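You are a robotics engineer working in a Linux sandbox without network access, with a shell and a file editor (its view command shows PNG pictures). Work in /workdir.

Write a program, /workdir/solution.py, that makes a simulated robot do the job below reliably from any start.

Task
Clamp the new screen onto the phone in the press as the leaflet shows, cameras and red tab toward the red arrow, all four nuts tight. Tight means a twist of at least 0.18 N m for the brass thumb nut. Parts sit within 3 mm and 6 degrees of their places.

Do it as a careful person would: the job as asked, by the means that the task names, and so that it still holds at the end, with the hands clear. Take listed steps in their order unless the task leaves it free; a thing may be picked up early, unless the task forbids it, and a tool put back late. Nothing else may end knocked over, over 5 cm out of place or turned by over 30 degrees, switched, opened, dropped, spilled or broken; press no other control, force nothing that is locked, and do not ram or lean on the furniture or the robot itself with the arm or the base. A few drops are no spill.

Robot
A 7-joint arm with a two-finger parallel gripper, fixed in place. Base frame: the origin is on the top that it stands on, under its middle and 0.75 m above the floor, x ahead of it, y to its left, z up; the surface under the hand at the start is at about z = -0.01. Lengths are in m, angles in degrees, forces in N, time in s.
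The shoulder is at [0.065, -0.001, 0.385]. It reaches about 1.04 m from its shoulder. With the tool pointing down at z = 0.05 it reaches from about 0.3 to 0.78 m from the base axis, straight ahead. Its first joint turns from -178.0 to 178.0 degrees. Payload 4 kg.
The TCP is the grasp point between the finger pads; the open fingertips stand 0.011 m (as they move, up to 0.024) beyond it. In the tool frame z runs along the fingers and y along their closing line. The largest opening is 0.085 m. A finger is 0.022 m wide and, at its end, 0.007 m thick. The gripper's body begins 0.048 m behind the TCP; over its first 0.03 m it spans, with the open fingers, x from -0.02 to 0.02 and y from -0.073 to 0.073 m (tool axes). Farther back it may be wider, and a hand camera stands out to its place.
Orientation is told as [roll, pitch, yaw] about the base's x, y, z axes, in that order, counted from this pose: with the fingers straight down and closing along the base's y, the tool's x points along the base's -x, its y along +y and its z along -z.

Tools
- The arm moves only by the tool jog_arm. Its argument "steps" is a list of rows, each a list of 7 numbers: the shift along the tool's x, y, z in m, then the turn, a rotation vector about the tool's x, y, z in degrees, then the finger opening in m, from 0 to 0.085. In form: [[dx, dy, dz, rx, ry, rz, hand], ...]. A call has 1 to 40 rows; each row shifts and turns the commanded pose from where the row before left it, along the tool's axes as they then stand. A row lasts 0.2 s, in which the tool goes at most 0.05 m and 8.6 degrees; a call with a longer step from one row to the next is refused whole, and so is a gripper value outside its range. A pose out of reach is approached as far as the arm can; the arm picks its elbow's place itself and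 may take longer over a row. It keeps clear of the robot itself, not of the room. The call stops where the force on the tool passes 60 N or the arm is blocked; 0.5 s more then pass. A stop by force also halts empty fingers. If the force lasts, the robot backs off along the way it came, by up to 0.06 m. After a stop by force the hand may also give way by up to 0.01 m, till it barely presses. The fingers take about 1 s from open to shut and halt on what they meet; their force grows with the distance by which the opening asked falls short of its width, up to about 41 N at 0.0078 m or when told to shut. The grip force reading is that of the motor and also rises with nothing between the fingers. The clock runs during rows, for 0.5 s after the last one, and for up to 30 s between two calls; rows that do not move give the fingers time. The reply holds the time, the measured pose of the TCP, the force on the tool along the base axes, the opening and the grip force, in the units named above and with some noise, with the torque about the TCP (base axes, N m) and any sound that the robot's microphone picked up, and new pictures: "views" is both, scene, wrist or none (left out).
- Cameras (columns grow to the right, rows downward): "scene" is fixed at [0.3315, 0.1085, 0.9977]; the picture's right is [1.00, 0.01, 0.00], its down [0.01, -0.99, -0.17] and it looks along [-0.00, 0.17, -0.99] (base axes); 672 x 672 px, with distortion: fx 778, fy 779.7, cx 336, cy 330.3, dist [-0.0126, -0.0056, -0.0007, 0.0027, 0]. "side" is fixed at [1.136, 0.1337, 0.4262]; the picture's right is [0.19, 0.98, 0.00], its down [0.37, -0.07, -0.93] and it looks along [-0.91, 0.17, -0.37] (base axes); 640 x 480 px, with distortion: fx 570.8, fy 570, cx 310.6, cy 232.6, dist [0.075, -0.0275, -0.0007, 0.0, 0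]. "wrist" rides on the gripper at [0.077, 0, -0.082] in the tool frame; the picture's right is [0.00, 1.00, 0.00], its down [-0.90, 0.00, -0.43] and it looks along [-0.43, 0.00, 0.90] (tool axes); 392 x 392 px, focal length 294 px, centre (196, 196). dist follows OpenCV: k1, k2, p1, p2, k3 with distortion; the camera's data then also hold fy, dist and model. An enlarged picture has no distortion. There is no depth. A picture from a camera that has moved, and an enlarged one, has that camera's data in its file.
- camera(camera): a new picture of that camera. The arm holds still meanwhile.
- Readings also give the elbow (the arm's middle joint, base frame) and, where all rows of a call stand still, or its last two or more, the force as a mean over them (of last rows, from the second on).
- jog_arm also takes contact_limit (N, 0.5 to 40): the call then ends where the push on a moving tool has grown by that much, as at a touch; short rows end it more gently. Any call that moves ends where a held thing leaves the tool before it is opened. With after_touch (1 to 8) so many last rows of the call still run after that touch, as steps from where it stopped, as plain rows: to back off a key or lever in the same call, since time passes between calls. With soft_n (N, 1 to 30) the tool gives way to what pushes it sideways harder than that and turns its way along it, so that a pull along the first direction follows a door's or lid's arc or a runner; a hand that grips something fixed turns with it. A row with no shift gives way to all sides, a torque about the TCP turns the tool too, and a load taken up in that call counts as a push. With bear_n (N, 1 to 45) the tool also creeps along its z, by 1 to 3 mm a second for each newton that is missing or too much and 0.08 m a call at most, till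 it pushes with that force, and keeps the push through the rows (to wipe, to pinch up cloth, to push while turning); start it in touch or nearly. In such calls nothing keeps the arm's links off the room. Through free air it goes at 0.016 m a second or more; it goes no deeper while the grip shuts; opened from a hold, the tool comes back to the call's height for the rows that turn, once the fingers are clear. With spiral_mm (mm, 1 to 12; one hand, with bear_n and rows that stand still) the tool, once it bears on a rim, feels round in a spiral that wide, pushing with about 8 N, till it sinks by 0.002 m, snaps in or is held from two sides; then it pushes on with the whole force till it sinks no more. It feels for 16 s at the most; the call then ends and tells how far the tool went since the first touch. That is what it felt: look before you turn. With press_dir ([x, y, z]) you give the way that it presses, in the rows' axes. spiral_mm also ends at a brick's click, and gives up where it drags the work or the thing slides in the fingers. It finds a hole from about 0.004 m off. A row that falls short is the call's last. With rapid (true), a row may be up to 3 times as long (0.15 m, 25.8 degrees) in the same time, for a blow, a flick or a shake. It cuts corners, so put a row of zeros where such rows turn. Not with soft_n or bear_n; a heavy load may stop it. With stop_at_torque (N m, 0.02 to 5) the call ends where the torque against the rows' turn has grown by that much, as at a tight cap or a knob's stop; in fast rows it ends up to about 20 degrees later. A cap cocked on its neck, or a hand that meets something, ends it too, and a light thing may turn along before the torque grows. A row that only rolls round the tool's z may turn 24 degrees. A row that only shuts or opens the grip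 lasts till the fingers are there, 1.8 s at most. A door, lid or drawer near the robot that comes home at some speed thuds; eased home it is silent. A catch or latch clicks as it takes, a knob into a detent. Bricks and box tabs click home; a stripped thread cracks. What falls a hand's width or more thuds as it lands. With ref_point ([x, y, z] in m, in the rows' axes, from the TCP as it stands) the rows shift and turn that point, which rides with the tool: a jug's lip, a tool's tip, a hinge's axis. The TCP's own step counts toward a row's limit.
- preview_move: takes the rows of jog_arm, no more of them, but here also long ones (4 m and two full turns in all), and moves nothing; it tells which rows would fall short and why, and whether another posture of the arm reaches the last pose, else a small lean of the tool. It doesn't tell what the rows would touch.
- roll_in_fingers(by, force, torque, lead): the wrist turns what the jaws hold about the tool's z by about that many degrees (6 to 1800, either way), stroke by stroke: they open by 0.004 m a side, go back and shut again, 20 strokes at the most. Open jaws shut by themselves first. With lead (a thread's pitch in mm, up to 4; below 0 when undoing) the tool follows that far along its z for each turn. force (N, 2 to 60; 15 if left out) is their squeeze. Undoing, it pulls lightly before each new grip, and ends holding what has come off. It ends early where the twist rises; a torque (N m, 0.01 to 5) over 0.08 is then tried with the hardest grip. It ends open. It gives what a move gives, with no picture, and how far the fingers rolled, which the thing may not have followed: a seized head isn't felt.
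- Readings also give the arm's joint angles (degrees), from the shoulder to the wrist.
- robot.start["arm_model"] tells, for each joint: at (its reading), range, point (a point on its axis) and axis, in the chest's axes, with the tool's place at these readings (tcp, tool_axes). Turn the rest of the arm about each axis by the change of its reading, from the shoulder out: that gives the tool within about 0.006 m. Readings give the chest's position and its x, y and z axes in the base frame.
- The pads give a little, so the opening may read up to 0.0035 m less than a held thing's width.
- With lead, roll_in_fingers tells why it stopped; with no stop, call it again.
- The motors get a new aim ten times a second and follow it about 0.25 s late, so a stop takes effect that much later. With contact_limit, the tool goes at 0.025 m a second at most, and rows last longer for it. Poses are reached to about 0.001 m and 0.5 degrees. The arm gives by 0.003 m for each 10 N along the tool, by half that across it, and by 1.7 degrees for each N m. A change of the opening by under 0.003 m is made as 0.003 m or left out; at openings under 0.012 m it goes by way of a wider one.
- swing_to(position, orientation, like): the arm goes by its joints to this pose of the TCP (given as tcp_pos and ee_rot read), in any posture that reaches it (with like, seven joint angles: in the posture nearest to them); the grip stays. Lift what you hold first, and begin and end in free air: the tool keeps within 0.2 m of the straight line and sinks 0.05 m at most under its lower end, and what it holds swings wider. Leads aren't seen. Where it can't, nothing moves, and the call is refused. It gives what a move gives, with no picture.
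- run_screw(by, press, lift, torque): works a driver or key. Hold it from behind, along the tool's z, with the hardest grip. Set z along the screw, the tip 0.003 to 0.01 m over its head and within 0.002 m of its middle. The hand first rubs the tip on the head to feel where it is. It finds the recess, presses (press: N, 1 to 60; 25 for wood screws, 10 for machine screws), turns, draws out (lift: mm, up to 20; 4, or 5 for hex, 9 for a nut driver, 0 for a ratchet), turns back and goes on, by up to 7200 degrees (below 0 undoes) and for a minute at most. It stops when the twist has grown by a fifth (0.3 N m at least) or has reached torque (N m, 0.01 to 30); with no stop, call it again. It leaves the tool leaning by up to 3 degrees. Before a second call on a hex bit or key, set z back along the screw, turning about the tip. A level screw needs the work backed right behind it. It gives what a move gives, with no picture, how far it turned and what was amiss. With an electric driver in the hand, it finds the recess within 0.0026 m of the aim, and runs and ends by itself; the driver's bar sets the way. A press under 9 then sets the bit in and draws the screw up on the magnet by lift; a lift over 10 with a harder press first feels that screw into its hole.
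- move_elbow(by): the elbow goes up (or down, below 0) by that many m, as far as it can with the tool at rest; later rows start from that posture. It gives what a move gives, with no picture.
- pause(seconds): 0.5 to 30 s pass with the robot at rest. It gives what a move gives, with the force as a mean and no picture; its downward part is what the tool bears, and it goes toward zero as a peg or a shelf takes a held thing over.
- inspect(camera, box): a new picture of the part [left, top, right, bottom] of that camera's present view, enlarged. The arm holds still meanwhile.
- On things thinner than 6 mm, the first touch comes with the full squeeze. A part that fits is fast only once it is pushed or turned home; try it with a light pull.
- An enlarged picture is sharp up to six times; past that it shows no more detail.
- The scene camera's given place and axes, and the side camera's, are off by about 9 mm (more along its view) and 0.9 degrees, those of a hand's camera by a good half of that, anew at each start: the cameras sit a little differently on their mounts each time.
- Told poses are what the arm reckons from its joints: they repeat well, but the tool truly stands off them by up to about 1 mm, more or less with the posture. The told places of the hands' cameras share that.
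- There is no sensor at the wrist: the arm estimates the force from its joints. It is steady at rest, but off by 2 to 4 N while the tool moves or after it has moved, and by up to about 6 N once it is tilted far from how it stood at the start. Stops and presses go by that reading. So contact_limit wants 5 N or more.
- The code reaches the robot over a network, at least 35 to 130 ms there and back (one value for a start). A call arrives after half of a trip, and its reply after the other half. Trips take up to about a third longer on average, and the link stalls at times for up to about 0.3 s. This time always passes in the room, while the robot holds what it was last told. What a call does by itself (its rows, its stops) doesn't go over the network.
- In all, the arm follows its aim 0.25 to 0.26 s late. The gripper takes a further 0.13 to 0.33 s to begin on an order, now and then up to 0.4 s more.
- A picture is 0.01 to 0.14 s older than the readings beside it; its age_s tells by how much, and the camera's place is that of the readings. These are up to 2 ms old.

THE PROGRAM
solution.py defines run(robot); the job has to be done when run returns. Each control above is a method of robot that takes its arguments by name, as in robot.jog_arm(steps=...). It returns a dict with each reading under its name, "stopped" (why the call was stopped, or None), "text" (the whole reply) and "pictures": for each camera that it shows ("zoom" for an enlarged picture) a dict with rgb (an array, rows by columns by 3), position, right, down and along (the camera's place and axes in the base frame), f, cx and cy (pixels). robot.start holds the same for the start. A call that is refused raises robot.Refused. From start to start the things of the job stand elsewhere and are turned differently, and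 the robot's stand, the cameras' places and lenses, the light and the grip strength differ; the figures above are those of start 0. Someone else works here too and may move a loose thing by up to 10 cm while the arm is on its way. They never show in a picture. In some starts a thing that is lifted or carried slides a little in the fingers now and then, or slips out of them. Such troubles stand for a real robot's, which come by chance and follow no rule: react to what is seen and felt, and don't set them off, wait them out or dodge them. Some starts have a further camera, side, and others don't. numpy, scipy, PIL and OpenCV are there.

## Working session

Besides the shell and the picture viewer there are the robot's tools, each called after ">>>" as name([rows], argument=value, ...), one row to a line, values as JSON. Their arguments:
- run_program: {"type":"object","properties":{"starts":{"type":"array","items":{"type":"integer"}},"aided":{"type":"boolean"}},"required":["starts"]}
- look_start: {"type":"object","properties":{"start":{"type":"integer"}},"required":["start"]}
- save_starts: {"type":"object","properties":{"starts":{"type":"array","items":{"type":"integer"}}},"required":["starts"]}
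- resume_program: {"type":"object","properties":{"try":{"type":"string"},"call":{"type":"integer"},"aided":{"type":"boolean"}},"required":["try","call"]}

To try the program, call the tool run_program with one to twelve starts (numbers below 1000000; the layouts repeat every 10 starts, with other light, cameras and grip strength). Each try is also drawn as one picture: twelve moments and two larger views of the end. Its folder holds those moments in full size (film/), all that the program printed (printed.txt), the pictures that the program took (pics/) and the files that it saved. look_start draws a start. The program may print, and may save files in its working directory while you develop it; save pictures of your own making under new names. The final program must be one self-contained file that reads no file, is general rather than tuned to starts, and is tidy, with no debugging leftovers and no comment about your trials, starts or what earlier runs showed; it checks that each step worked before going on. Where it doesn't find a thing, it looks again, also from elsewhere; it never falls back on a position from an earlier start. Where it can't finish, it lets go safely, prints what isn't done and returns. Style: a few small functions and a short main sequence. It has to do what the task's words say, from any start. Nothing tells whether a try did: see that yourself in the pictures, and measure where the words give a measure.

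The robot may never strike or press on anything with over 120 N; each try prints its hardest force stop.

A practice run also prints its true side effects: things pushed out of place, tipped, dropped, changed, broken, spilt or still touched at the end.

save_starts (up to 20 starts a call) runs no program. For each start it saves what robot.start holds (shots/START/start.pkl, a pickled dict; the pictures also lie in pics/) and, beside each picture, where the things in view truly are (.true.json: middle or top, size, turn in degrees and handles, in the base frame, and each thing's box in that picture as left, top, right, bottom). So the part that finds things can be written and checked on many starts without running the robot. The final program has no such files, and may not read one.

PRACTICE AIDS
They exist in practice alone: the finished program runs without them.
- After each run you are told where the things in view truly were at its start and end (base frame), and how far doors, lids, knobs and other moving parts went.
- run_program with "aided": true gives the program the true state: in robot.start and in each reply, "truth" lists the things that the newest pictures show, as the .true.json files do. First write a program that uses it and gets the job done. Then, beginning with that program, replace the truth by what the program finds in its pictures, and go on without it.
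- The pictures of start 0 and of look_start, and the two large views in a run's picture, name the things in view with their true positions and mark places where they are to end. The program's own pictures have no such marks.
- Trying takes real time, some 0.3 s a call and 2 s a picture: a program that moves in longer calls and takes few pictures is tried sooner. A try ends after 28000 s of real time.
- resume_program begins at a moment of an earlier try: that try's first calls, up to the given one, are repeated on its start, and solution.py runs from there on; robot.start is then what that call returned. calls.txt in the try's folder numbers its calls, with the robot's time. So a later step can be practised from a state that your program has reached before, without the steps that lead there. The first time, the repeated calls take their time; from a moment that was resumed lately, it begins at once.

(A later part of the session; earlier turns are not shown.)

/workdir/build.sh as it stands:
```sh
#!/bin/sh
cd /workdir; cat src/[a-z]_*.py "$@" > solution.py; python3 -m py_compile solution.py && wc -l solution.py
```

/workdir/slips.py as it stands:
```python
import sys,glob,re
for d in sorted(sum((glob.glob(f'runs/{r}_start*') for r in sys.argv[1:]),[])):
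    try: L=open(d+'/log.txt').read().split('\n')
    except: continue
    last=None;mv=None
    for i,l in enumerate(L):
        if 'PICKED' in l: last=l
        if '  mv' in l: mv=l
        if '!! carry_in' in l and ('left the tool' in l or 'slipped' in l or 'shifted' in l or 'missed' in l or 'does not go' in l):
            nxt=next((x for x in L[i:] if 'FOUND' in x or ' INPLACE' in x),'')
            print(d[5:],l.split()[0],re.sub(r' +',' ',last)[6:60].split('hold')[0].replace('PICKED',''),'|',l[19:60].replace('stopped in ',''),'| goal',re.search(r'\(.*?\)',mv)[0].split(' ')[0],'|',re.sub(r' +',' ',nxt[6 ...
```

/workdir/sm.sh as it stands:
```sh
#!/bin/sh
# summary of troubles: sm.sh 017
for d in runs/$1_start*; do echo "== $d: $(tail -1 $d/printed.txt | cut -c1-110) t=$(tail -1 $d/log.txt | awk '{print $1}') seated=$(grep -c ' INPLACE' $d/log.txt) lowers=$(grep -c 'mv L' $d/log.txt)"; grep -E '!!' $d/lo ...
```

>>> run_program(starts=[118,126,127,128,129,130,131,132,133,134,135,136])

```text
start 118: the program ran to its end; ended at 1419 s after 412 calls; force stops 0; side effects: none; picture: runs/083_start118/film.png
truly, at the start (base frame, m): black rubber cushion middle [0.277, -0.107, 0.013], turned -48.0 degrees; screenless phone middle [0.209, -0.169, 0.014], turned -48.0 degrees; new screen middle [0.144, -0.228, 0.012], turned -48.0 degrees; orange silicone pad middle [0.464, -0.519, 0.013], turned -41.0 degrees; pressure plate middle [0.523, -0.453, 0.015], turned -41.0 degrees; red clamp bar middle [0.576, -0.393, 0.015], turned -41.0 degrees; red clamp bar middle [0.611, -0.353, 0.015], turned -41.0 degrees; brass thumb nut middle [0.281, -0.308, 0.008], turned -128.0 degrees; brass thumb nut middle [0.423, -0.121, 0.008], turned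 112.0 degrees; brass thumb nut middle [0.484, -0.203, 0.008], turned 64.0 degrees; brass thumb nut middle [0.34, -0.383, 0.008], turned -3.0 degrees; screen press leaflet middle [0.578, -0.062, 0.133], turned -46.0 degrees
truly, at the end (base frame, m): black rubber cushion middle [0.42, -0.279, 0.018], turned -45.0 degrees; screenless phone middle [0.421, -0.28, 0.024], turned -45.0 degrees; new screen middle [0.421, -0.28, 0.028], turned -45.0 degrees; orange silicone pad middle [0.42, -0.279, 0.033], turned -45.0 degrees; pressure plate middle [0.421, -0.279, 0.041], turned -45.0 degrees; red clamp bar middle [0.447, -0.307, 0.051], turned -136.0 degrees; red clamp bar middle [0.394, -0.253, 0.051], turned 45.0 degrees; brass thumb nut middle [0.36, -0.286, 0.064], turned 35.0 degrees; brass thumb nut middle [0.414, -0.34, 0.064], turned -38.0 degrees; brass thumb nut middle [0.481, -0.272, 0.064], turned -58.0 degrees; brass thumb nut middle [0.428, -0.219, 0.064], turned 169.0 degrees; grey press parts mat middle [0.533, -0.441, 0.005], turned -41.0 degrees; screen press leaflet middle [0.578, -0.062, 0.133], turned -46.0 degrees; grey phone mat middle [0.21, -0.167, 0.005], turned -48.0 degrees; return label middle [0.766, -0.506, 0.053], turned -45.0 degrees; wall charger middle [0.699, -0.569, 0.011], turned -45.0 degrees
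truly, parts that move: teal mailer left inner wall turns from 90 (shut) to 0 (open) degrees: 0 at the start, 0 to 0 on the way, 0 at the end
The screen is clamped and all four nuts are tight.

start 126: the program ran to its end; ended at 1396 s after 386 calls; force stops 0; side effects: none; picture: runs/083_start126/film.png
truly, at the start (base frame, m): black rubber cushion middle [0.12, 0.431, 0.003], turned 9.0 degrees; screenless phone middle [0.134, 0.34, 0.004], turned 9.0 degrees; new screen middle [0.147, 0.253, 0.002], turned 9.0 degrees; orange silicone pad middle [0.566, 0.229, 0.003], turned 8.0 degrees; pressure plate middle [0.554, 0.316, 0.005], turned 8.0 degrees; red clamp bar middle [0.543, 0.396, 0.005], turned 8.0 degrees; red clamp bar middle [0.536, 0.449, 0.005], turned 8.0 degrees; brass thumb nut middle [0.301, 0.151, -0.002], turned 125.0 degrees; brass thumb nut middle [0.411, 0.457, -0.002], turned -74.0 degrees; brass thumb nut middle [0.326, 0.222, -0.002], turned -63.0 degrees; brass thumb nut middle [0.419, 0.199, -0.002], turned 46.0 degrees; screen press leaflet middle [0.332, 0.615, 0.123], turned -2.0 degrees; grey press parts mat middle [0.552, 0.332, -0.005], turned 8.0 degrees; grey phone mat middle [0.134, 0.342, -0.005], turned 9.0 degrees; return label middle [0.75, 0.434, 0.043], turned 0.0 degrees; wall charger middle [0.747, 0.342, 0.001], turned 0.0 degrees
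truly, at the end (base frame, m): black rubber cushion middle [0.345, 0.35, 0.008], turned 0.0 degrees; screenless phone middle [0.345, 0.35, 0.014], turned 0.0 degrees; new screen middle [0.345, 0.35, 0.018], turned 0.0 degrees; orange silicone pad middle [0.345, 0.35, 0.023], turned 0.0 degrees; pressure plate middle [0.345, 0.35, 0.031], turned 0.0 degrees; red clamp bar middle [0.382, 0.35, 0.041], turned 90.0 degrees; red clamp bar middle [0.307, 0.349, 0.041], turned 91.0 degrees; brass thumb nut middle [0.383, 0.302, 0.054], turned -44.0 degrees; brass thumb nut middle [0.383, 0.398, 0.054], turned -95.0 degrees; brass thumb nut middle [0.307, 0.398, 0.054], turned -123.0 degrees; brass thumb nut middle [0.307, 0.302, 0.054], turned -160.0 degrees; screen press leaflet middle [0.332, 0.615, 0.123], turned -2.0 degrees; grey press parts mat middle [0.552, 0.332, -0.005], turned 8.0 degrees; grey phone mat middle [0.134, 0.342, -0.005], turned 9.0 degrees; return label middle [0.75, 0.434, 0.043], turned 0.0 degrees; wall charger middle [0.747, 0.342, 0.001], turned 0.0 degrees
The screen is clamped and all four nuts are tight.

start 127: the program ran to its end; ended at 1461 s after 443 calls; force stops 0; side effects: none; picture: runs/083_start127/film.png
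truly, at the start (base frame, m): black rubber cushion middle [0.151, 0.435, 0.003], turned -19.0 degrees; screenless phone middle [0.122, 0.348, 0.004], turned -19.0 degrees; new screen middle [0.094, 0.264, 0.002], turned -19.0 degrees; orange silicone pad middle [0.533, 0.204, 0.003], turned -5.0 degrees; pressure plate middle [0.541, 0.292, 0.005], turned -5.0 degrees; red clamp bar middle [0.548, 0.372, 0.005], turned -5.0 degrees; red clamp bar middle [0.553, 0.425, 0.005], turned -5.0 degrees; brass thumb nut middle [0.406, 0.22, -0.002], turned -87.0 degrees; brass thumb nut middle [0.288, 0.234, -0.002], turned 153.0 degrees; brass thumb nut middle [0.412, 0.151, -0.002], turned -64.0 degrees; brass thumb nut middle [0.349, 0.148, -0.002], turned 5.0 degrees; screen press leaflet middle [0.347, 0.619, 0.123], turned -1.0 degrees; grey press parts mat middle [0.542, 0.308, -0.005], turned -5.0 degrees; grey phone mat middle [0.122, 0.35, -0.005], turned -19.0 degrees; return label middle [0.75, 0.434, 0.043], turned 0.0 degrees; wall charger middle [0.747, 0.342, 0.001], turned 0.0 degrees
truly, at the end (base frame, m): black rubber cushion middle [0.345, 0.35, 0.008], turned 0.0 degrees; screenless phone middle [0.345, 0.35, 0.014], turned 0.0 degrees; new screen middle [0.344, 0.35, 0.018], turned 0.0 degrees; orange silicone pad middle [0.345, 0.35, 0.023], turned 0.0 degrees; pressure plate middle [0.345, 0.35, 0.031], turned 0.0 degrees; red clamp bar middle [0.384, 0.35, 0.041], turned 90.0 degrees; red clamp bar middle [0.307, 0.349, 0.041], turned 90.0 degrees; brass thumb nut middle [0.307, 0.302, 0.054], turned 85.0 degrees; brass thumb nut middle [0.307, 0.398, 0.054], turned 104.0 degrees; brass thumb nut middle [0.383, 0.398, 0.054], turned -176.0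 degrees; brass thumb nut middle [0.383, 0.302, 0.054], turned -171.0 degrees; grey press parts mat middle [0.542, 0.308, -0.005], turned -5.0 degrees; screen press leaflet middle [0.347, 0.619, 0.123], turned -1.0 degrees; grey phone mat middle [0.123, 0.35, -0.005], turned -19.0 degrees; return label middle [0.75, 0.434, 0.043], turned 0.0 degrees; wall charger middle [0.747, 0.342, 0.001], turned 0.0 degrees
truly, parts that move: teal mailer left inner wall turns from 90 (shut) to 0 (open) degrees: 0 at the start, 0 to 0 on the way, 0 at the end
The screen is clamped and all four nuts are tight.

start 128: the program ran to its end; ended at 1387 s after 440 calls; force stops 0; side effects: none; picture: runs/083_start128/film.png
truly, at the start (base frame, m): black rubber cushion middle [0.277, -0.107, 0.013], turned -48.0 degrees; screenless phone middle [0.209, -0.169, 0.014], turned -48.0 degrees; new screen middle [0.144, -0.228, 0.012], turned -48.0 degrees; orange silicone pad middle [0.464, -0.519, 0.013], turned -41.0 degrees; pressure plate middle [0.523, -0.453, 0.015], turned -41.0 degrees; red clamp bar middle [0.576, -0.393, 0.015], turned -41.0 degrees; red clamp bar middle [0.611, -0.353, 0.015], turned -41.0 degrees; brass thumb nut middle [0.281, -0.308, 0.008], turned -128.0 degrees; brass thumb nut middle [0.423, -0.121, 0.008], turned 112.0 degrees; brass thumb nut middle [0.484, -0.203, 0.008], turned 64.0 degrees; brass thumb nut middle [0.34, -0.383, 0.008], turned -3.0 degrees; grey press parts mat middle [0.533, -0.441, 0.005], turned -41.0 degrees; grey phone mat middle [0.211, -0.167, 0.005], turned -48.0 degrees
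truly, at the end (base frame, m): black rubber cushion middle [0.421, -0.279, 0.018], turned 135.0 degrees; screenless phone middle [0.421, -0.28, 0.024], turned -45.0 degrees; new screen middle [0.42, -0.28, 0.029], turned -45.0 degrees; orange silicone pad middle [0.421, -0.279, 0.033], turned -45.0 degrees; pressure plate middle [0.421, -0.279, 0.041], turned -45.0 degrees; red clamp bar middle [0.447, -0.306, 0.051], turned -135.0 degrees; red clamp bar middle [0.393, -0.252, 0.051], turned 45.0 degrees; brass thumb nut middle [0.428, -0.219, 0.064], turned -128.0 degrees; brass thumb nut middle [0.36, -0.286, 0.064], turned -85.0 degrees; brass thumb nut middle [0.414, -0.34, 0.064], turned -173.0 degrees; brass thumb nut middle [0.481, -0.272, 0.064], turned -54.0 degrees; grey press parts mat middle [0.533, -0.441, 0.005], turned -41.0 degrees; screen press leaflet middle [0.578, -0.062, 0.133], turned -46.0 degrees; grey phone mat middle [0.211, -0.167, 0.005], turned -48.0 degrees; return label middle [0.766, -0.506, 0.053], turned -45.0 degrees; wall charger middle [0.699, -0.569, 0.011], turned -45.0 degrees
truly, parts that move: teal mailer left inner wall turns from 90 (shut) to 0 (open) degrees: 0 at the start, 0 to 0 on the way, 0 at the end
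The screen is clamped and all four nuts are tight.

start 129: the program ran to its end; ended at 1421 s after 407 calls; force stops 0; side effects: none; picture: runs/083_start129/film.png
truly, at the start (base frame, m): black rubber cushion middle [0.319, -0.068, 0.013], turned -32.0 degrees; screenless phone middle [0.27, -0.146, 0.014], turned -32.0 degrees; new screen middle [0.224, -0.221, 0.012], turned -32.0 degrees; orange silicone pad middle [0.439, -0.5, 0.013], turned -60.0 degrees; pressure plate middle [0.515, -0.457, 0.015], turned -60.0 degrees; red clamp bar middle [0.584, -0.417, 0.015], turned -60.0 degrees; red clamp bar middle [0.631, -0.39, 0.015], turned -60.0 degrees; brass thumb nut middle [0.473, -0.184, 0.008], turned 97.0 degrees; brass thumb nut middle [0.305, -0.314, 0.008], turned 154.0 degrees; brass thumb nut middle [0.354, -0.34, 0.008], turned 27.0 degrees; brass thumb nut middle [0.33, -0.411, 0.008], turned -62.0 degrees; screen press leaflet middle [0.642, -0.131, 0.133], turned -47.0 degrees; grey press parts mat middle [0.529, -0.449, 0.005], turned -60.0 degrees; grey phone mat middle [0.271, -0.144, 0.005], turned -32.0 degrees
truly, at the end (base frame, m): black rubber cushion middle [0.42, -0.279, 0.018], turned -45.0 degrees; screenless phone middle [0.421, -0.28, 0.024], turned -45.0 degrees; new screen middle [0.421, -0.279, 0.028], turned -45.0 degrees; orange silicone pad middle [0.42, -0.279, 0.033], turned -45.0 degrees; pressure plate middle [0.421, -0.28, 0.041], turned -45.0 degrees; red clamp bar middle [0.448, -0.307, 0.051], turned 45.0 degrees; red clamp bar middle [0.394, -0.253, 0.051], turned 45.0 degrees; brass thumb nut middle [0.36, -0.286, 0.064], turned -137.0 degrees; brass thumb nut middle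 [0.414, -0.34, 0.064], turned -80.0 degrees; brass thumb nut middle [0.428, -0.219, 0.064], turned -25.0 degrees; brass thumb nut middle [0.481, -0.272, 0.064], turned -166.0 degrees; screen press leaflet middle [0.642, -0.131, 0.133], turned -47.0 degrees; grey press parts mat middle [0.529, -0.449, 0.005], turned -60.0 degrees; grey phone mat middle [0.271, -0.144, 0.005], turned -32.0 degrees; return label middle [0.766, -0.506, 0.053], turned -45.0 degrees; wall charger middle [0.699, -0.569, 0.011], turned -45.0 degrees
The screen is clamped and all four nuts are tight.

start 130: the program ran to its end; ended at 1433 s after 435 calls; force stops 0; side effects: none; picture: runs/083_start130/film.png
truly, at the start (base frame, m): black rubber cushion middle [0.134, 0.414, 0.003], turned -1.0 degrees; screenless phone middle [0.132, 0.322, 0.004], turned -1.0 degrees; new screen middle [0.13, 0.234, 0.002], turned -1.0 degrees; orange silicone pad middle [0.58, 0.198, 0.003], turned 9.0 degrees; pressure plate middle [0.566, 0.285, 0.005], turned 9.0 degrees; red clamp bar middle [0.553, 0.364, 0.005], turned 9.0 degrees; red clamp bar middle [0.545, 0.418, 0.005], turned 9.0 degrees; brass thumb nut middle [0.263, 0.461, -0.002], turned 42.0 degrees; brass thumb nut middle [0.419, 0.463, -0.002], turned -123.0 degrees; brass thumb nut middle [0.359, 0.181, -0.002], turned -174.0 degrees; brass thumb nut middle [0.318, 0.24, -0.002], turned -26.0 degrees; screen press leaflet middle [0.327, 0.619, 0.123], turned 2.0 degrees; grey phone mat middle [0.132, 0.324, -0.005], turned -1.0 degrees; screen box middle [-0.18, 0.425, 0.015], turned -4.0 degrees
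truly, at the end (base frame, m): black rubber cushion middle [0.345, 0.35, 0.008], turned 0.0 degrees; screenless phone middle [0.345, 0.35, 0.014], turned 0.0 degrees; new screen middle [0.345, 0.35, 0.018], turned 0.0 degrees; orange silicone pad middle [0.345, 0.35, 0.023], turned 0.0 degrees; pressure plate middle [0.345, 0.35, 0.031], turned 0.0 degrees; red clamp bar middle [0.384, 0.349, 0.041], turned 90.0 degrees; red clamp bar middle [0.308, 0.35, 0.041], turned 90.0 degrees; brass thumb nut middle [0.383, 0.302, 0.054], turned -167.0 degrees; brass thumb nut middle [0.383, 0.398, 0.054], turned -134.0 degrees; brass thumb nut middle [0.307, 0.302, 0.054], turned -6.0 degrees; brass thumb nut middle [0.307, 0.398, 0.054], turned -126.0 degrees; screen press leaflet middle [0.327, 0.619, 0.123], turned 2.0 degrees; grey press parts mat middle [0.563, 0.301, -0.005], turned 9.0 degrees; grey phone mat middle [0.132, 0.324, -0.005], turned -1.0 degrees; return label middle [0.75, 0.434, 0.043], turned 0.0 degrees; wall charger middle [0.747, 0.342, 0.001], turned 0.0 degrees
truly, parts that move: teal mailer left inner wall turns from 90 (shut) to 0 (open) degrees: 0 at the start, 0 to 0 on the way, 0 at the end
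The screen is clamped and all four nuts are tight.

start 131: the program ran to its end; ended at 1411 s after 390 calls; force stops 0; side effects: none; picture: runs/083_start131/film.png
truly, at the start (base frame, m): black rubber cushion middle [0.317, -0.09, 0.013], turned -39.0 degrees; screenless phone middle [0.259, -0.161, 0.014], turned -39.0 degrees; new screen middle [0.203, -0.229, 0.012], turned -39.0 degrees; orange silicone pad middle [0.48, -0.536, 0.013], turned -40.0 degrees; pressure plate middle [0.537, -0.469, 0.015], turned -40.0 degrees; red clamp bar middle [0.588, -0.408, 0.015], turned -40.0 degrees; red clamp bar middle [0.623, -0.366, 0.015], turned -40.0 degrees; brass thumb nut middle [0.33, -0.383, 0.008], turned 164.0 degrees; brass thumb nut middle [0.262, -0.35, 0.008], turned 159.0 degrees; brass thumb nut middle [0.462, -0.157, 0.008], turned 95.0 degrees; brass thumb nut middle [0.544, -0.242, 0.008], turned 113.0 degrees; screen press leaflet middle [0.607, -0.099, 0.133], turned -41.0 degrees; grey phone mat middle [0.26, -0.16, 0.005], turned -39.0 degrees; grey press parts mat middle [0.547, -0.457, 0.005], turned -40.0 degrees
truly, at the end (base frame, m): black rubber cushion middle [0.42, -0.279, 0.018], turned -45.0 degrees; screenless phone middle [0.421, -0.28, 0.024], turned -45.0 degrees; new screen middle [0.421, -0.279, 0.028], turned -45.0 degrees; orange silicone pad middle [0.421, -0.28, 0.033], turned -45.0 degrees; pressure plate middle [0.421, -0.28, 0.041], turned -45.0 degrees; red clamp bar middle [0.447, -0.306, 0.051], turned 45.0 degrees; red clamp bar middle [0.394, -0.252, 0.051], turned 46.0 degrees; brass thumb nut middle [0.36, -0.286, 0.064], turned -39.0 degrees; brass thumb nut middle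 [0.414, -0.34, 0.064], turned -44.0 degrees; brass thumb nut middle [0.428, -0.219, 0.064], turned -42.0 degrees; brass thumb nut middle [0.481, -0.272, 0.064], turned 21.0 degrees; screen press leaflet middle [0.607, -0.099, 0.133], turned -41.0 degrees; grey press parts mat middle [0.547, -0.457, 0.005], turned -40.0 degrees; grey phone mat middle [0.26, -0.16, 0.005], turned -39.0 degrees; return label middle [0.766, -0.506, 0.053], turned -45.0 degrees; wall charger middle [0.699, -0.569, 0.011], turned -45.0 degrees
The screen is clamped and all four nuts are tight.

start 132: the program ran to its end; ended at 1391 s after 418 calls; force stops 0; side effects: none; picture: runs/083_start132/film.png
truly, at the start (base frame, m): black rubber cushion middle [0.158, 0.39, 0.003], turned 1.0 degrees; screenless phone middle [0.159, 0.298, 0.004], turned 1.0 degrees; new screen middle [0.161, 0.21, 0.002], turned 1.0 degrees; orange silicone pad middle [0.582, 0.208, 0.003], turned 9.0 degrees; pressure plate middle [0.568, 0.295, 0.005], turned 9.0 degrees; red clamp bar middle [0.556, 0.374, 0.005], turned 9.0 degrees; red clamp bar middle [0.548, 0.427, 0.005], turned 9.0 degrees; brass thumb nut middle [0.172, 0.506, -0.002], turned 42.0 degrees; brass thumb nut middle [0.304, 0.225, -0.002], turned -69.0 degrees; brass thumb nut middle [0.436, 0.253, -0.002], turned 76.0 degrees; brass thumb nut middle [0.356, 0.205, -0.002], turned -60.0 degrees; grey phone mat middle [0.159, 0.3, -0.005], turned 1.0 degrees; grey press parts mat middle [0.566, 0.311, -0.005], turned 9.0 degrees; screen press leaflet middle [0.433, 0.589, 0.123], turned 0.0 degrees
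truly, at the end (base frame, m): black rubber cushion middle [0.345, 0.35, 0.008], turned 0.0 degrees; screenless phone middle [0.345, 0.35, 0.014], turned 0.0 degrees; new screen middle [0.345, 0.35, 0.018], turned 0.0 degrees; orange silicone pad middle [0.345, 0.35, 0.023], turned 0.0 degrees; pressure plate middle [0.345, 0.35, 0.031], turned 0.0 degrees; red clamp bar middle [0.383, 0.35, 0.041], turned 90.0 degrees; red clamp bar middle [0.307, 0.35, 0.041], turned 90.0 degrees; brass thumb nut middle [0.383, 0.302, 0.054], turned -140.0 degrees; brass thumb nut middle [0.383, 0.398, 0.054], turned -78.0 degrees; brass thumb nut middle [0.307, 0.302, 0.054], turned -121.0 degrees; brass thumb nut middle [0.307, 0.398, 0.054], turned -122.0 degrees; screen press leaflet middle [0.433, 0.589, 0.123], turned 0.0 degrees; grey phone mat middle [0.159, 0.3, -0.005], turned 1.0 degrees; grey press parts mat middle [0.566, 0.311, -0.005], turned 9.0 degrees; return label middle [0.75, 0.434, 0.043], turned 0.0 degrees; wall charger middle [0.747, 0.342, 0.001], turned 0.0 degrees
truly, parts that move: teal mailer left inner wall turns from 90 (shut) to 0 (open) degrees: 0 at the start, 0 to 0 on the way, 0 at the end
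The screen is clamped and all four nuts are tight.

start 133: the program ran to its end; ended at 1396 s after 418 calls; force stops 0; side effects: none; picture: runs/083_start133/film.png
truly, at the start (base frame, m): black rubber cushion middle [0.301, -0.111, 0.013], turned -40.0 degrees; screenless phone middle [0.242, -0.181, 0.014], turned -40.0 degrees; new screen middle [0.185, -0.248, 0.012], turned -40.0 degrees; orange silicone pad middle [0.473, -0.494, 0.013], turned -48.0 degrees; pressure plate middle [0.538, -0.434, 0.015], turned -48.0 degrees; red clamp bar middle [0.597, -0.38, 0.015], turned -48.0 degrees; red clamp bar middle [0.637, -0.344, 0.015], turned -48.0 degrees; brass thumb nut middle [0.286, -0.311, 0.008], turned 119.0 degrees; brass thumb nut middle [0.534, -0.219, 0.008], turned -75.0 degrees; brass thumb nut middle [0.354, -0.374, 0.008], turned 108.0 degrees; brass thumb nut middle [0.267, -0.382, 0.008], turned -99.0 degrees; screen press leaflet middle [0.578, -0.066, 0.133], turned -43.0 degrees; grey press parts mat middle [0.549, -0.424, 0.005], turned -48.0 degrees; grey phone mat middle [0.243, -0.179, 0.005], turned -40.0 degrees; return label middle [0.766, -0.506, 0.053], turned -45.0 degrees; steel label block middle [0.778, -0.494, 0.026], turned -45.0 degrees
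truly, at the end (base frame, m): black rubber cushion middle [0.421, -0.279, 0.018], turned -45.0 degrees; screenless phone middle [0.421, -0.279, 0.023], turned -45.0 degrees; new screen middle [0.421, -0.28, 0.028], turned -45.0 degrees; orange silicone pad middle [0.421, -0.279, 0.033], turned -45.0 degrees; pressure plate middle [0.421, -0.28, 0.041], turned -45.0 degrees; red clamp bar middle [0.448, -0.306, 0.051], turned 45.0 degrees; red clamp bar middle [0.395, -0.252, 0.051], turned 45.0 degrees; brass thumb nut middle [0.36, -0.286, 0.064], turned -92.0 degrees; brass thumb nut middle [0.481, -0.272, 0.064], turned -161.0 degrees; brass thumb nut middle [0.428, -0.219, 0.064], turned -123.0 degrees; brass thumb nut middle [0.414, -0.34, 0.064], turned 95.0 degrees; grey press parts mat middle [0.549, -0.424, 0.005], turned -48.0 degrees; screen press leaflet middle [0.578, -0.066, 0.133], turned -43.0 degrees; grey phone mat middle [0.243, -0.179, 0.005], turned -40.0 degrees; return label middle [0.766, -0.506, 0.053], turned -45.0 degrees; wall charger middle [0.699, -0.569, 0.011], turned -45.0 degrees
The screen is clamped and all four nuts are tight.

start 134: the program ran to its end; ended at 1388 s after 402 calls; force stops 0; side effects: none; picture: runs/083_start134/film.png
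truly, at the start (base frame, m): black rubber cushion middle [0.158, 0.389, 0.003], turned 2.0 degrees; screenless phone middle [0.161, 0.297, 0.004], turned 2.0 degrees; new screen middle [0.165, 0.209, 0.002], turned 2.0 degrees; orange silicone pad middle [0.536, 0.217, 0.003], turned -17.0 degrees; pressure plate middle [0.562, 0.301, 0.005], turned -17.0 degrees; red clamp bar middle [0.585, 0.378, 0.005], turned -17.0 degrees; red clamp bar middle [0.6, 0.429, 0.005], turned -17.0 degrees; brass thumb nut middle [0.391, 0.193, -0.002], turned 78.0 degrees; brass thumb nut middle [0.382, 0.474, -0.002], turned -124.0 degrees; brass thumb nut middle [0.222, 0.475, -0.002], turned -60.0 degrees; brass thumb nut middle [0.285, 0.174, -0.002], turned -36.0 degrees; grey press parts mat middle [0.566, 0.316, -0.005], turned -17.0 degrees; sleeved phone middle [0.748, 0.228, -0.001], turned 90.0 degrees
truly, at the end (base frame, m): black rubber cushion middle [0.345, 0.35, 0.008], turned 0.0 degrees; screenless phone middle [0.345, 0.35, 0.014], turned 0.0 degrees; new screen middle [0.345, 0.35, 0.018], turned 0.0 degrees; orange silicone pad middle [0.345, 0.35, 0.023], turned 0.0 degrees; pressure plate middle [0.345, 0.35, 0.031], turned 0.0 degrees; red clamp bar middle [0.383, 0.351, 0.041], turned 90.0 degrees; red clamp bar middle [0.307, 0.35, 0.041], turned 90.0 degrees; brass thumb nut middle [0.383, 0.302, 0.054], turned -109.0 degrees; brass thumb nut middle [0.383, 0.398, 0.054], turned -131.0 degrees; brass thumb nut middle [0.307, 0.398, 0.054], turned -121.0 degrees; brass thumb nut middle [0.307, 0.302, 0.054], turned 133.0 degrees; screen press leaflet middle [0.386, 0.62, 0.123], turned -2.0 degrees; grey phone mat middle [0.161, 0.299, -0.005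], turned 2.0 degrees; grey press parts mat middle [0.566, 0.316, -0.005], turned -17.0 degrees; return label middle [0.75, 0.434, 0.043], turned 0.0 degrees; wall charger middle [0.747, 0.342, 0.001], turned 0.0 degrees
The screen is clamped and all four nuts are tight.

start 135: the program ran to its end; ended at 1399 s after 411 calls; force stops 0; side effects: none; picture: runs/083_start135/film.png
truly, at the start (base frame, m): black rubber cushion middle [0.307, -0.118, 0.013], turned -43.0 degrees; screenless phone middle [0.244, -0.185, 0.014], turned -43.0 degrees; new screen middle [0.183, -0.249, 0.012], turned -43.0 degrees; orange silicone pad middle [0.479, -0.504, 0.013], turned -38.0 degrees; pressure plate middle [0.532, -0.434, 0.015], turned -38.0 degrees; red clamp bar middle [0.581, -0.371, 0.015], turned -38.0 degrees; red clamp bar middle [0.614, -0.328, 0.015], turned -38.0 degrees; brass thumb nut middle [0.414, -0.107, 0.008], turned -4.0 degrees; brass thumb nut middle [0.313, -0.364, 0.008], turned -16.0 degrees; brass thumb nut middle [0.364, -0.423, 0.008], turned -12.0 degrees; brass thumb nut middle [0.234, -0.363, 0.008], turned 137.0 degrees; grey phone mat middle [0.245, -0.183, 0.005], turned -43.0 degrees
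truly, at the end (base frame, m): black rubber cushion middle [0.421, -0.279, 0.018], turned -45.0 degrees; screenless phone middle [0.421, -0.279, 0.023], turned -45.0 degrees; new screen middle [0.421, -0.279, 0.028], turned -45.0 degrees; orange silicone pad middle [0.421, -0.28, 0.033], turned -45.0 degrees; pressure plate middle [0.421, -0.279, 0.041], turned -45.0 degrees; red clamp bar middle [0.448, -0.306, 0.051], turned 46.0 degrees; red clamp bar middle [0.394, -0.253, 0.051], turned 45.0 degrees; brass thumb nut middle [0.414, -0.34, 0.064], turned 79.0 degrees; brass thumb nut middle [0.481, -0.272, 0.064], turned -105.0 degrees; brass thumb nut middle [0.428, -0.219, 0.064], turned -166.0 degrees; brass thumb nut middle [0.36, -0.286, 0.064], turned -59.0 degrees; grey press parts mat middle [0.542, -0.422, 0.005], turned -38.0 degrees; screen press leaflet middle [0.623, -0.11, 0.133], turned -45.0 degrees; grey phone mat middle [0.245, -0.183, 0.005], turned -43.0 degrees; return label middle [0.766, -0.506, 0.053], turned -45.0 degrees; wall charger middle [0.699, -0.569, 0.011], turned -45.0 degrees
The screen is clamped and all four nuts are tight.

start 136: the program ran to its end; ended at 1397 s after 386 calls; force stops 0; side effects: none; picture: runs/083_start136/film.png
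truly, at the start (base frame, m): black rubber cushion middle [0.12, 0.431, 0.003], turned 9.0 degrees; screenless phone middle [0.134, 0.34, 0.004], turned 9.0 degrees; new screen middle [0.147, 0.253, 0.002], turned 9.0 degrees; orange silicone pad middle [0.566, 0.229, 0.003], turned 8.0 degrees; pressure plate middle [0.554, 0.317, 0.005], turned 8.0 degrees; red clamp bar middle [0.543, 0.396, 0.005], turned 8.0 degrees; red clamp bar middle [0.535, 0.449, 0.005], turned 8.0 degrees; brass thumb nut middle [0.301, 0.151, -0.002], turned 125.0 degrees; brass thumb nut middle [0.411, 0.457, -0.002], turned -74.0 degrees; brass thumb nut middle [0.326, 0.222, -0.002], turned -63.0 degrees; brass thumb nut middle [0.419, 0.199, -0.002], turned 46.0 degrees; grey phone mat middle [0.133, 0.342, -0.005], turned 9.0 degrees; screen press leaflet middle [0.332, 0.615, 0.123], turned -2.0 degrees
truly, at the end (base frame, m): black rubber cushion middle [0.345, 0.35, 0.008], turned 0.0 degrees; screenless phone middle [0.345, 0.35, 0.014], turned 0.0 degrees; new screen middle [0.345, 0.35, 0.018], turned 0.0 degrees; orange silicone pad middle [0.345, 0.35, 0.023], turned 0.0 degrees; pressure plate middle [0.345, 0.35, 0.031], turned 0.0 degrees; red clamp bar middle [0.383, 0.35, 0.041], turned 90.0 degrees; red clamp bar middle [0.306, 0.351, 0.041], turned 90.0 degrees; brass thumb nut middle [0.383, 0.302, 0.054], turned -35.0 degrees; brass thumb nut middle [0.383, 0.398, 0.054], turned -97.0 degrees; brass thumb nut middle [0.307, 0.398, 0.054], turned -160.0 degrees; brass thumb nut middle [0.307, 0.302, 0.054], turned -149.0 degrees; screen press leaflet middle [0.332, 0.615, 0.123], turned -2.0 degrees; grey press parts mat middle [0.552, 0.332, -0.005], turned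 8.0 degrees; grey phone mat middle [0.133, 0.342, -0.005], turned 9.0 degrees; return label middle [0.75, 0.434, 0.043], turned 0.0 degrees; wall charger middle [0.747, 0.342, 0.001], turned 0.0 degrees
The screen is clamped and all four nuts are tight.
```

```bash
cd /workdir && ./sm.sh 083; python3 slips.py 083
```

```text
== runs/083_start118: The screen is clamped and all four nuts are tight. t=1418.1 seated=15 lowers=48
== runs/083_start126: The screen is clamped and all four nuts are tight. t=1395.4 seated=15 lowers=47
== runs/083_start127: The screen is clamped and all four nuts are tight. t=1460.4 seated=15 lowers=49
 129.0 !! ASIDE
 129.0 !! the new screen could not be taken by its middle
== runs/083_start128: The screen is clamped and all four nuts are tight. t=1386.5 seated=15 lowers=51
 59.4 !! FLIPPED [-55.1, 53.3, -40.7, 144.3, 105.6, 32.9, -127.7]
 294.9 !! the fingers missed the thumb nut
== runs/083_start129: The screen is clamped and all four nuts are tight. t=1421.1 seated=15 lowers=48
 82.7 !! stopped in row 3: the held thing left the tool; the commanded pose is now the measured one
== runs/083_start130: The screen is clamped and all four nuts are tight. t=1432.7 seated=15 lowers=51
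 122.3 !! ASIDE
 122.3 !! the new screen could not be taken by its middle
== runs/083_start131: The screen is clamped and all four nuts are tight. t=1410.0 seated=15 lowers=47
== runs/083_start132: The screen is clamped and all four nuts are tight. t=1390.1 seated=15 lowers=48
 446.9 !! stopped in row 5: the held thing left the tool; the commanded pose is now the measured one
== runs/083_start133: The screen is clamped and all four nuts are tight. t=1395.8 seated=15 lowers=49
 200.8 !! stopped in row 4: the held thing left the tool; the commanded pose is now the measured one
== runs/083_start134: The screen is clamped and all four nuts are tight. t=1387.5 seated=15 lowers=49
== runs/083_start135: The screen is clamped and all four nuts are tight. t=1398.8 seated=15 lowers=47
 831.2 !! the thumb nut is not where it was seen
== runs/083_start136: The screen is clamped and all four nuts are tight. t=1396.6 seated=15 lowers=47
083_start128 294.9   clamp bar (609.1,-351.0,18.9 y-41.40 t0.28) ho | the fingers missed the thumb nut | goal (483.0,-201.2,26.0 |  FOUND thumb nut (338.4,-381.4,15.9 y-44.99 t0.00) (278.8,-3
083_start129 82.7  phone (269.7,-146.7,17.6 y-32.00 t0.20)  | row 3: the held thing left the | goal (269.8,-146.6,70.5 |  FOUND phone (268.7,-147.9,17.6 y-31.84 t0.00)
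083_start132 446.9   thumb nut (356.5,204.7,5.3 y-0.30 t0.14)  | row 5: the held thing left the | goal (356.4,204.8,102.8 |  FOUND thumb nut (357.8,203.6,6.0 y-0.13 t0.00)
083_start133 200.8   clamp bar (596.1,-379.0,18.8 y132.10 t0.36) ho | row 4: the held thing left the | goal (595.9,-379.2,106.0 |  FOUND clamp bar (592.3,-379.7,17.4 y-43.18 t0.00) (636.0,-3
```

View /workdir/runs/083_start127/film.png

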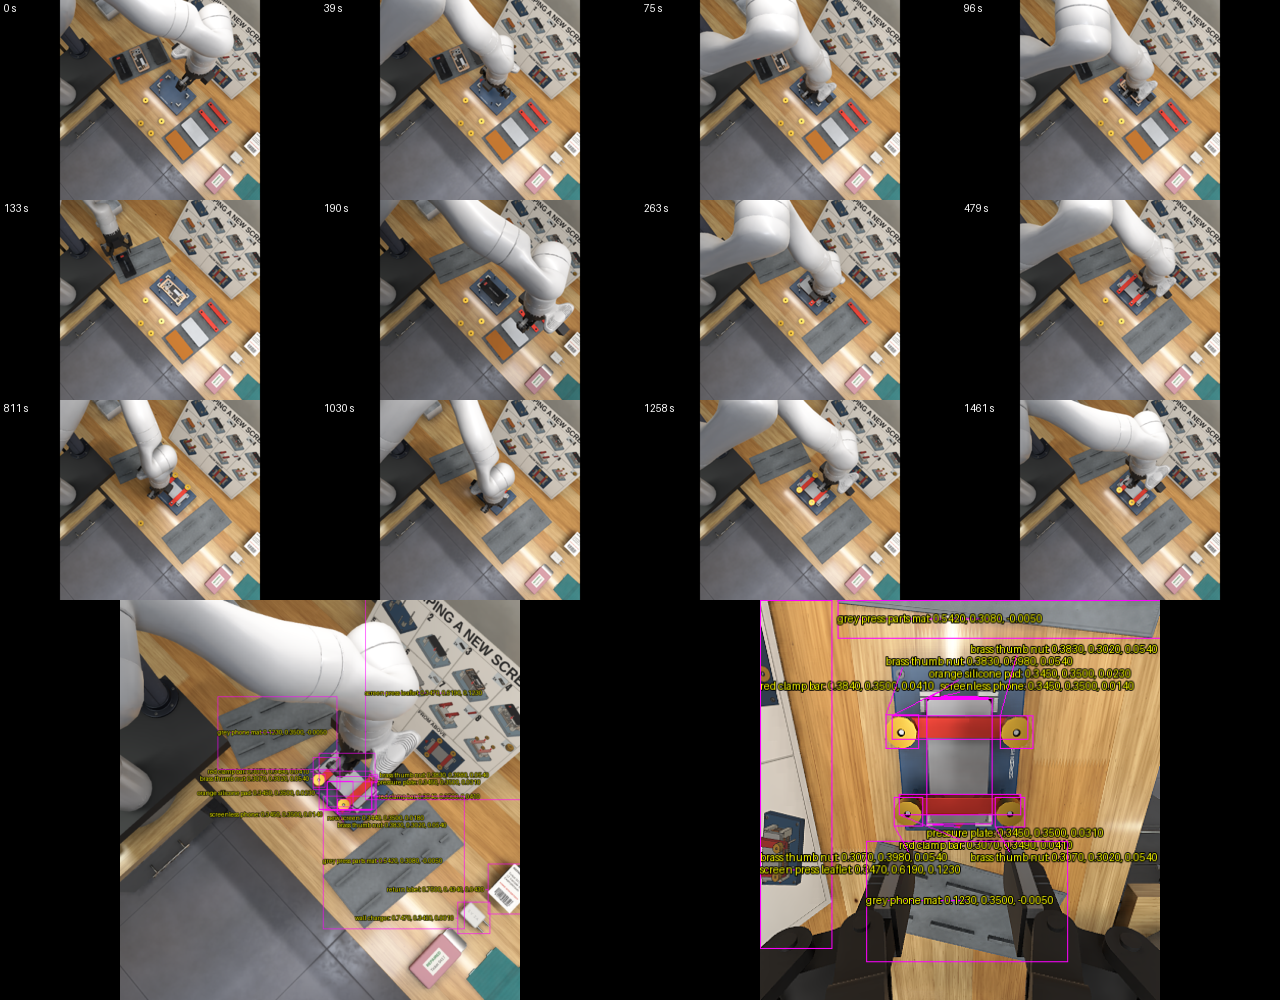

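View /workdir/start0/pics/000_side.png

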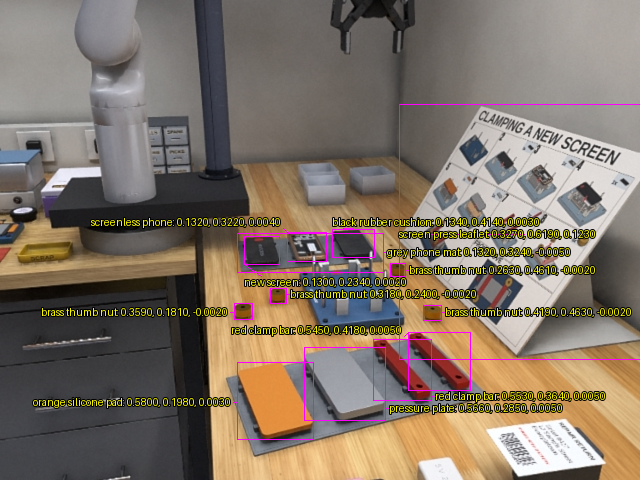

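```bash
cd /workdir && ls v | grep -i -E 'leaf' ; ls pics | head; ls runs | head -5; awk 'length>120' src/*.py; ./build.sh; grep -n -i -E 'open\(|pickle|truth|debug|\.json|start [0-9]|trial|earlier run' solution.py; python3 -m pyflakes solution.py 2>&1 | head; cp -r src src_083
```

```text
002_start0
003_start0
004_start0
005_start0
006_start0
1284 solution.py
python3.13: No module named pyflakes
```

```bash
cd /workdir && ls v | head -80; ls runs/002_start0 runs/002_start0/pics runs/003_start0/pics
```

```text
a.png
b.png
c.pkl
c.png
fits.png
held.pkl
looks.png
phone.pkl
scenes0.png
scenes1.png
survey_a.png
survey_b.png
runs/002_start0:
calls.txt
film
film.png
pics
printed.txt
solution.py

runs/002_start0/pics:
000_scene.json
000_scene.png
000_side.json
000_side.png
000_wrist.json
000_wrist.png
001_zoom.json
001_zoom.png
002_zoom.json
002_zoom.png
003_zoom.json
003_zoom.png
004_zoom.json
004_zoom.png
005_zoom.json
005_zoom.png
006_zoom.json
006_zoom.png
007_zoom.json
007_zoom.png
008_zoom.json
008_zoom.png
009_zoom.json
009_zoom.png

runs/003_start0/pics:
000_scene.json
000_scene.png
000_side.json
000_side.png
000_wrist.json
000_wrist.png
004_wrist.json
004_wrist.png
005_zoom.json
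005_zoom.png
009_wrist.json
009_wrist.png
010_zoom.json
010_zoom.png
014_wrist.json
014_wrist.png
015_zoom.json
015_zoom.png
019_wrist.json
019_wrist.png
020_zoom.json
020_zoom.png
024_wrist.json
024_wrist.png
025_zoom.json
025_zoom.png
028_wrist.json
028_wrist.png
029_zoom.json
029_zoom.png
033_wrist.json
033_wrist.png
034_zoom.json
034_zoom.png
037_wrist.json
037_wrist.png
038_zoom.json
038_zoom.png
042_wrist.json
042_wrist.png
043_zoom.json
043_zoom.png
```

```bash
cd /workdir && python3 -c "
from PIL import Image
import glob
fs=sorted(glob.glob('runs/002_start0/pics/*_zoom.png'))
ims=[Image.open(f).convert('RGB').resize((450,450)) for f in fs]
W=Image.new('RGB',(1350,1350))
for i,m in enumerate(ims): W.paste(m,((i%3)*450,(i//3)*450))
W.save('v/leaf_check.png')
"
```

```text
(no output)
```

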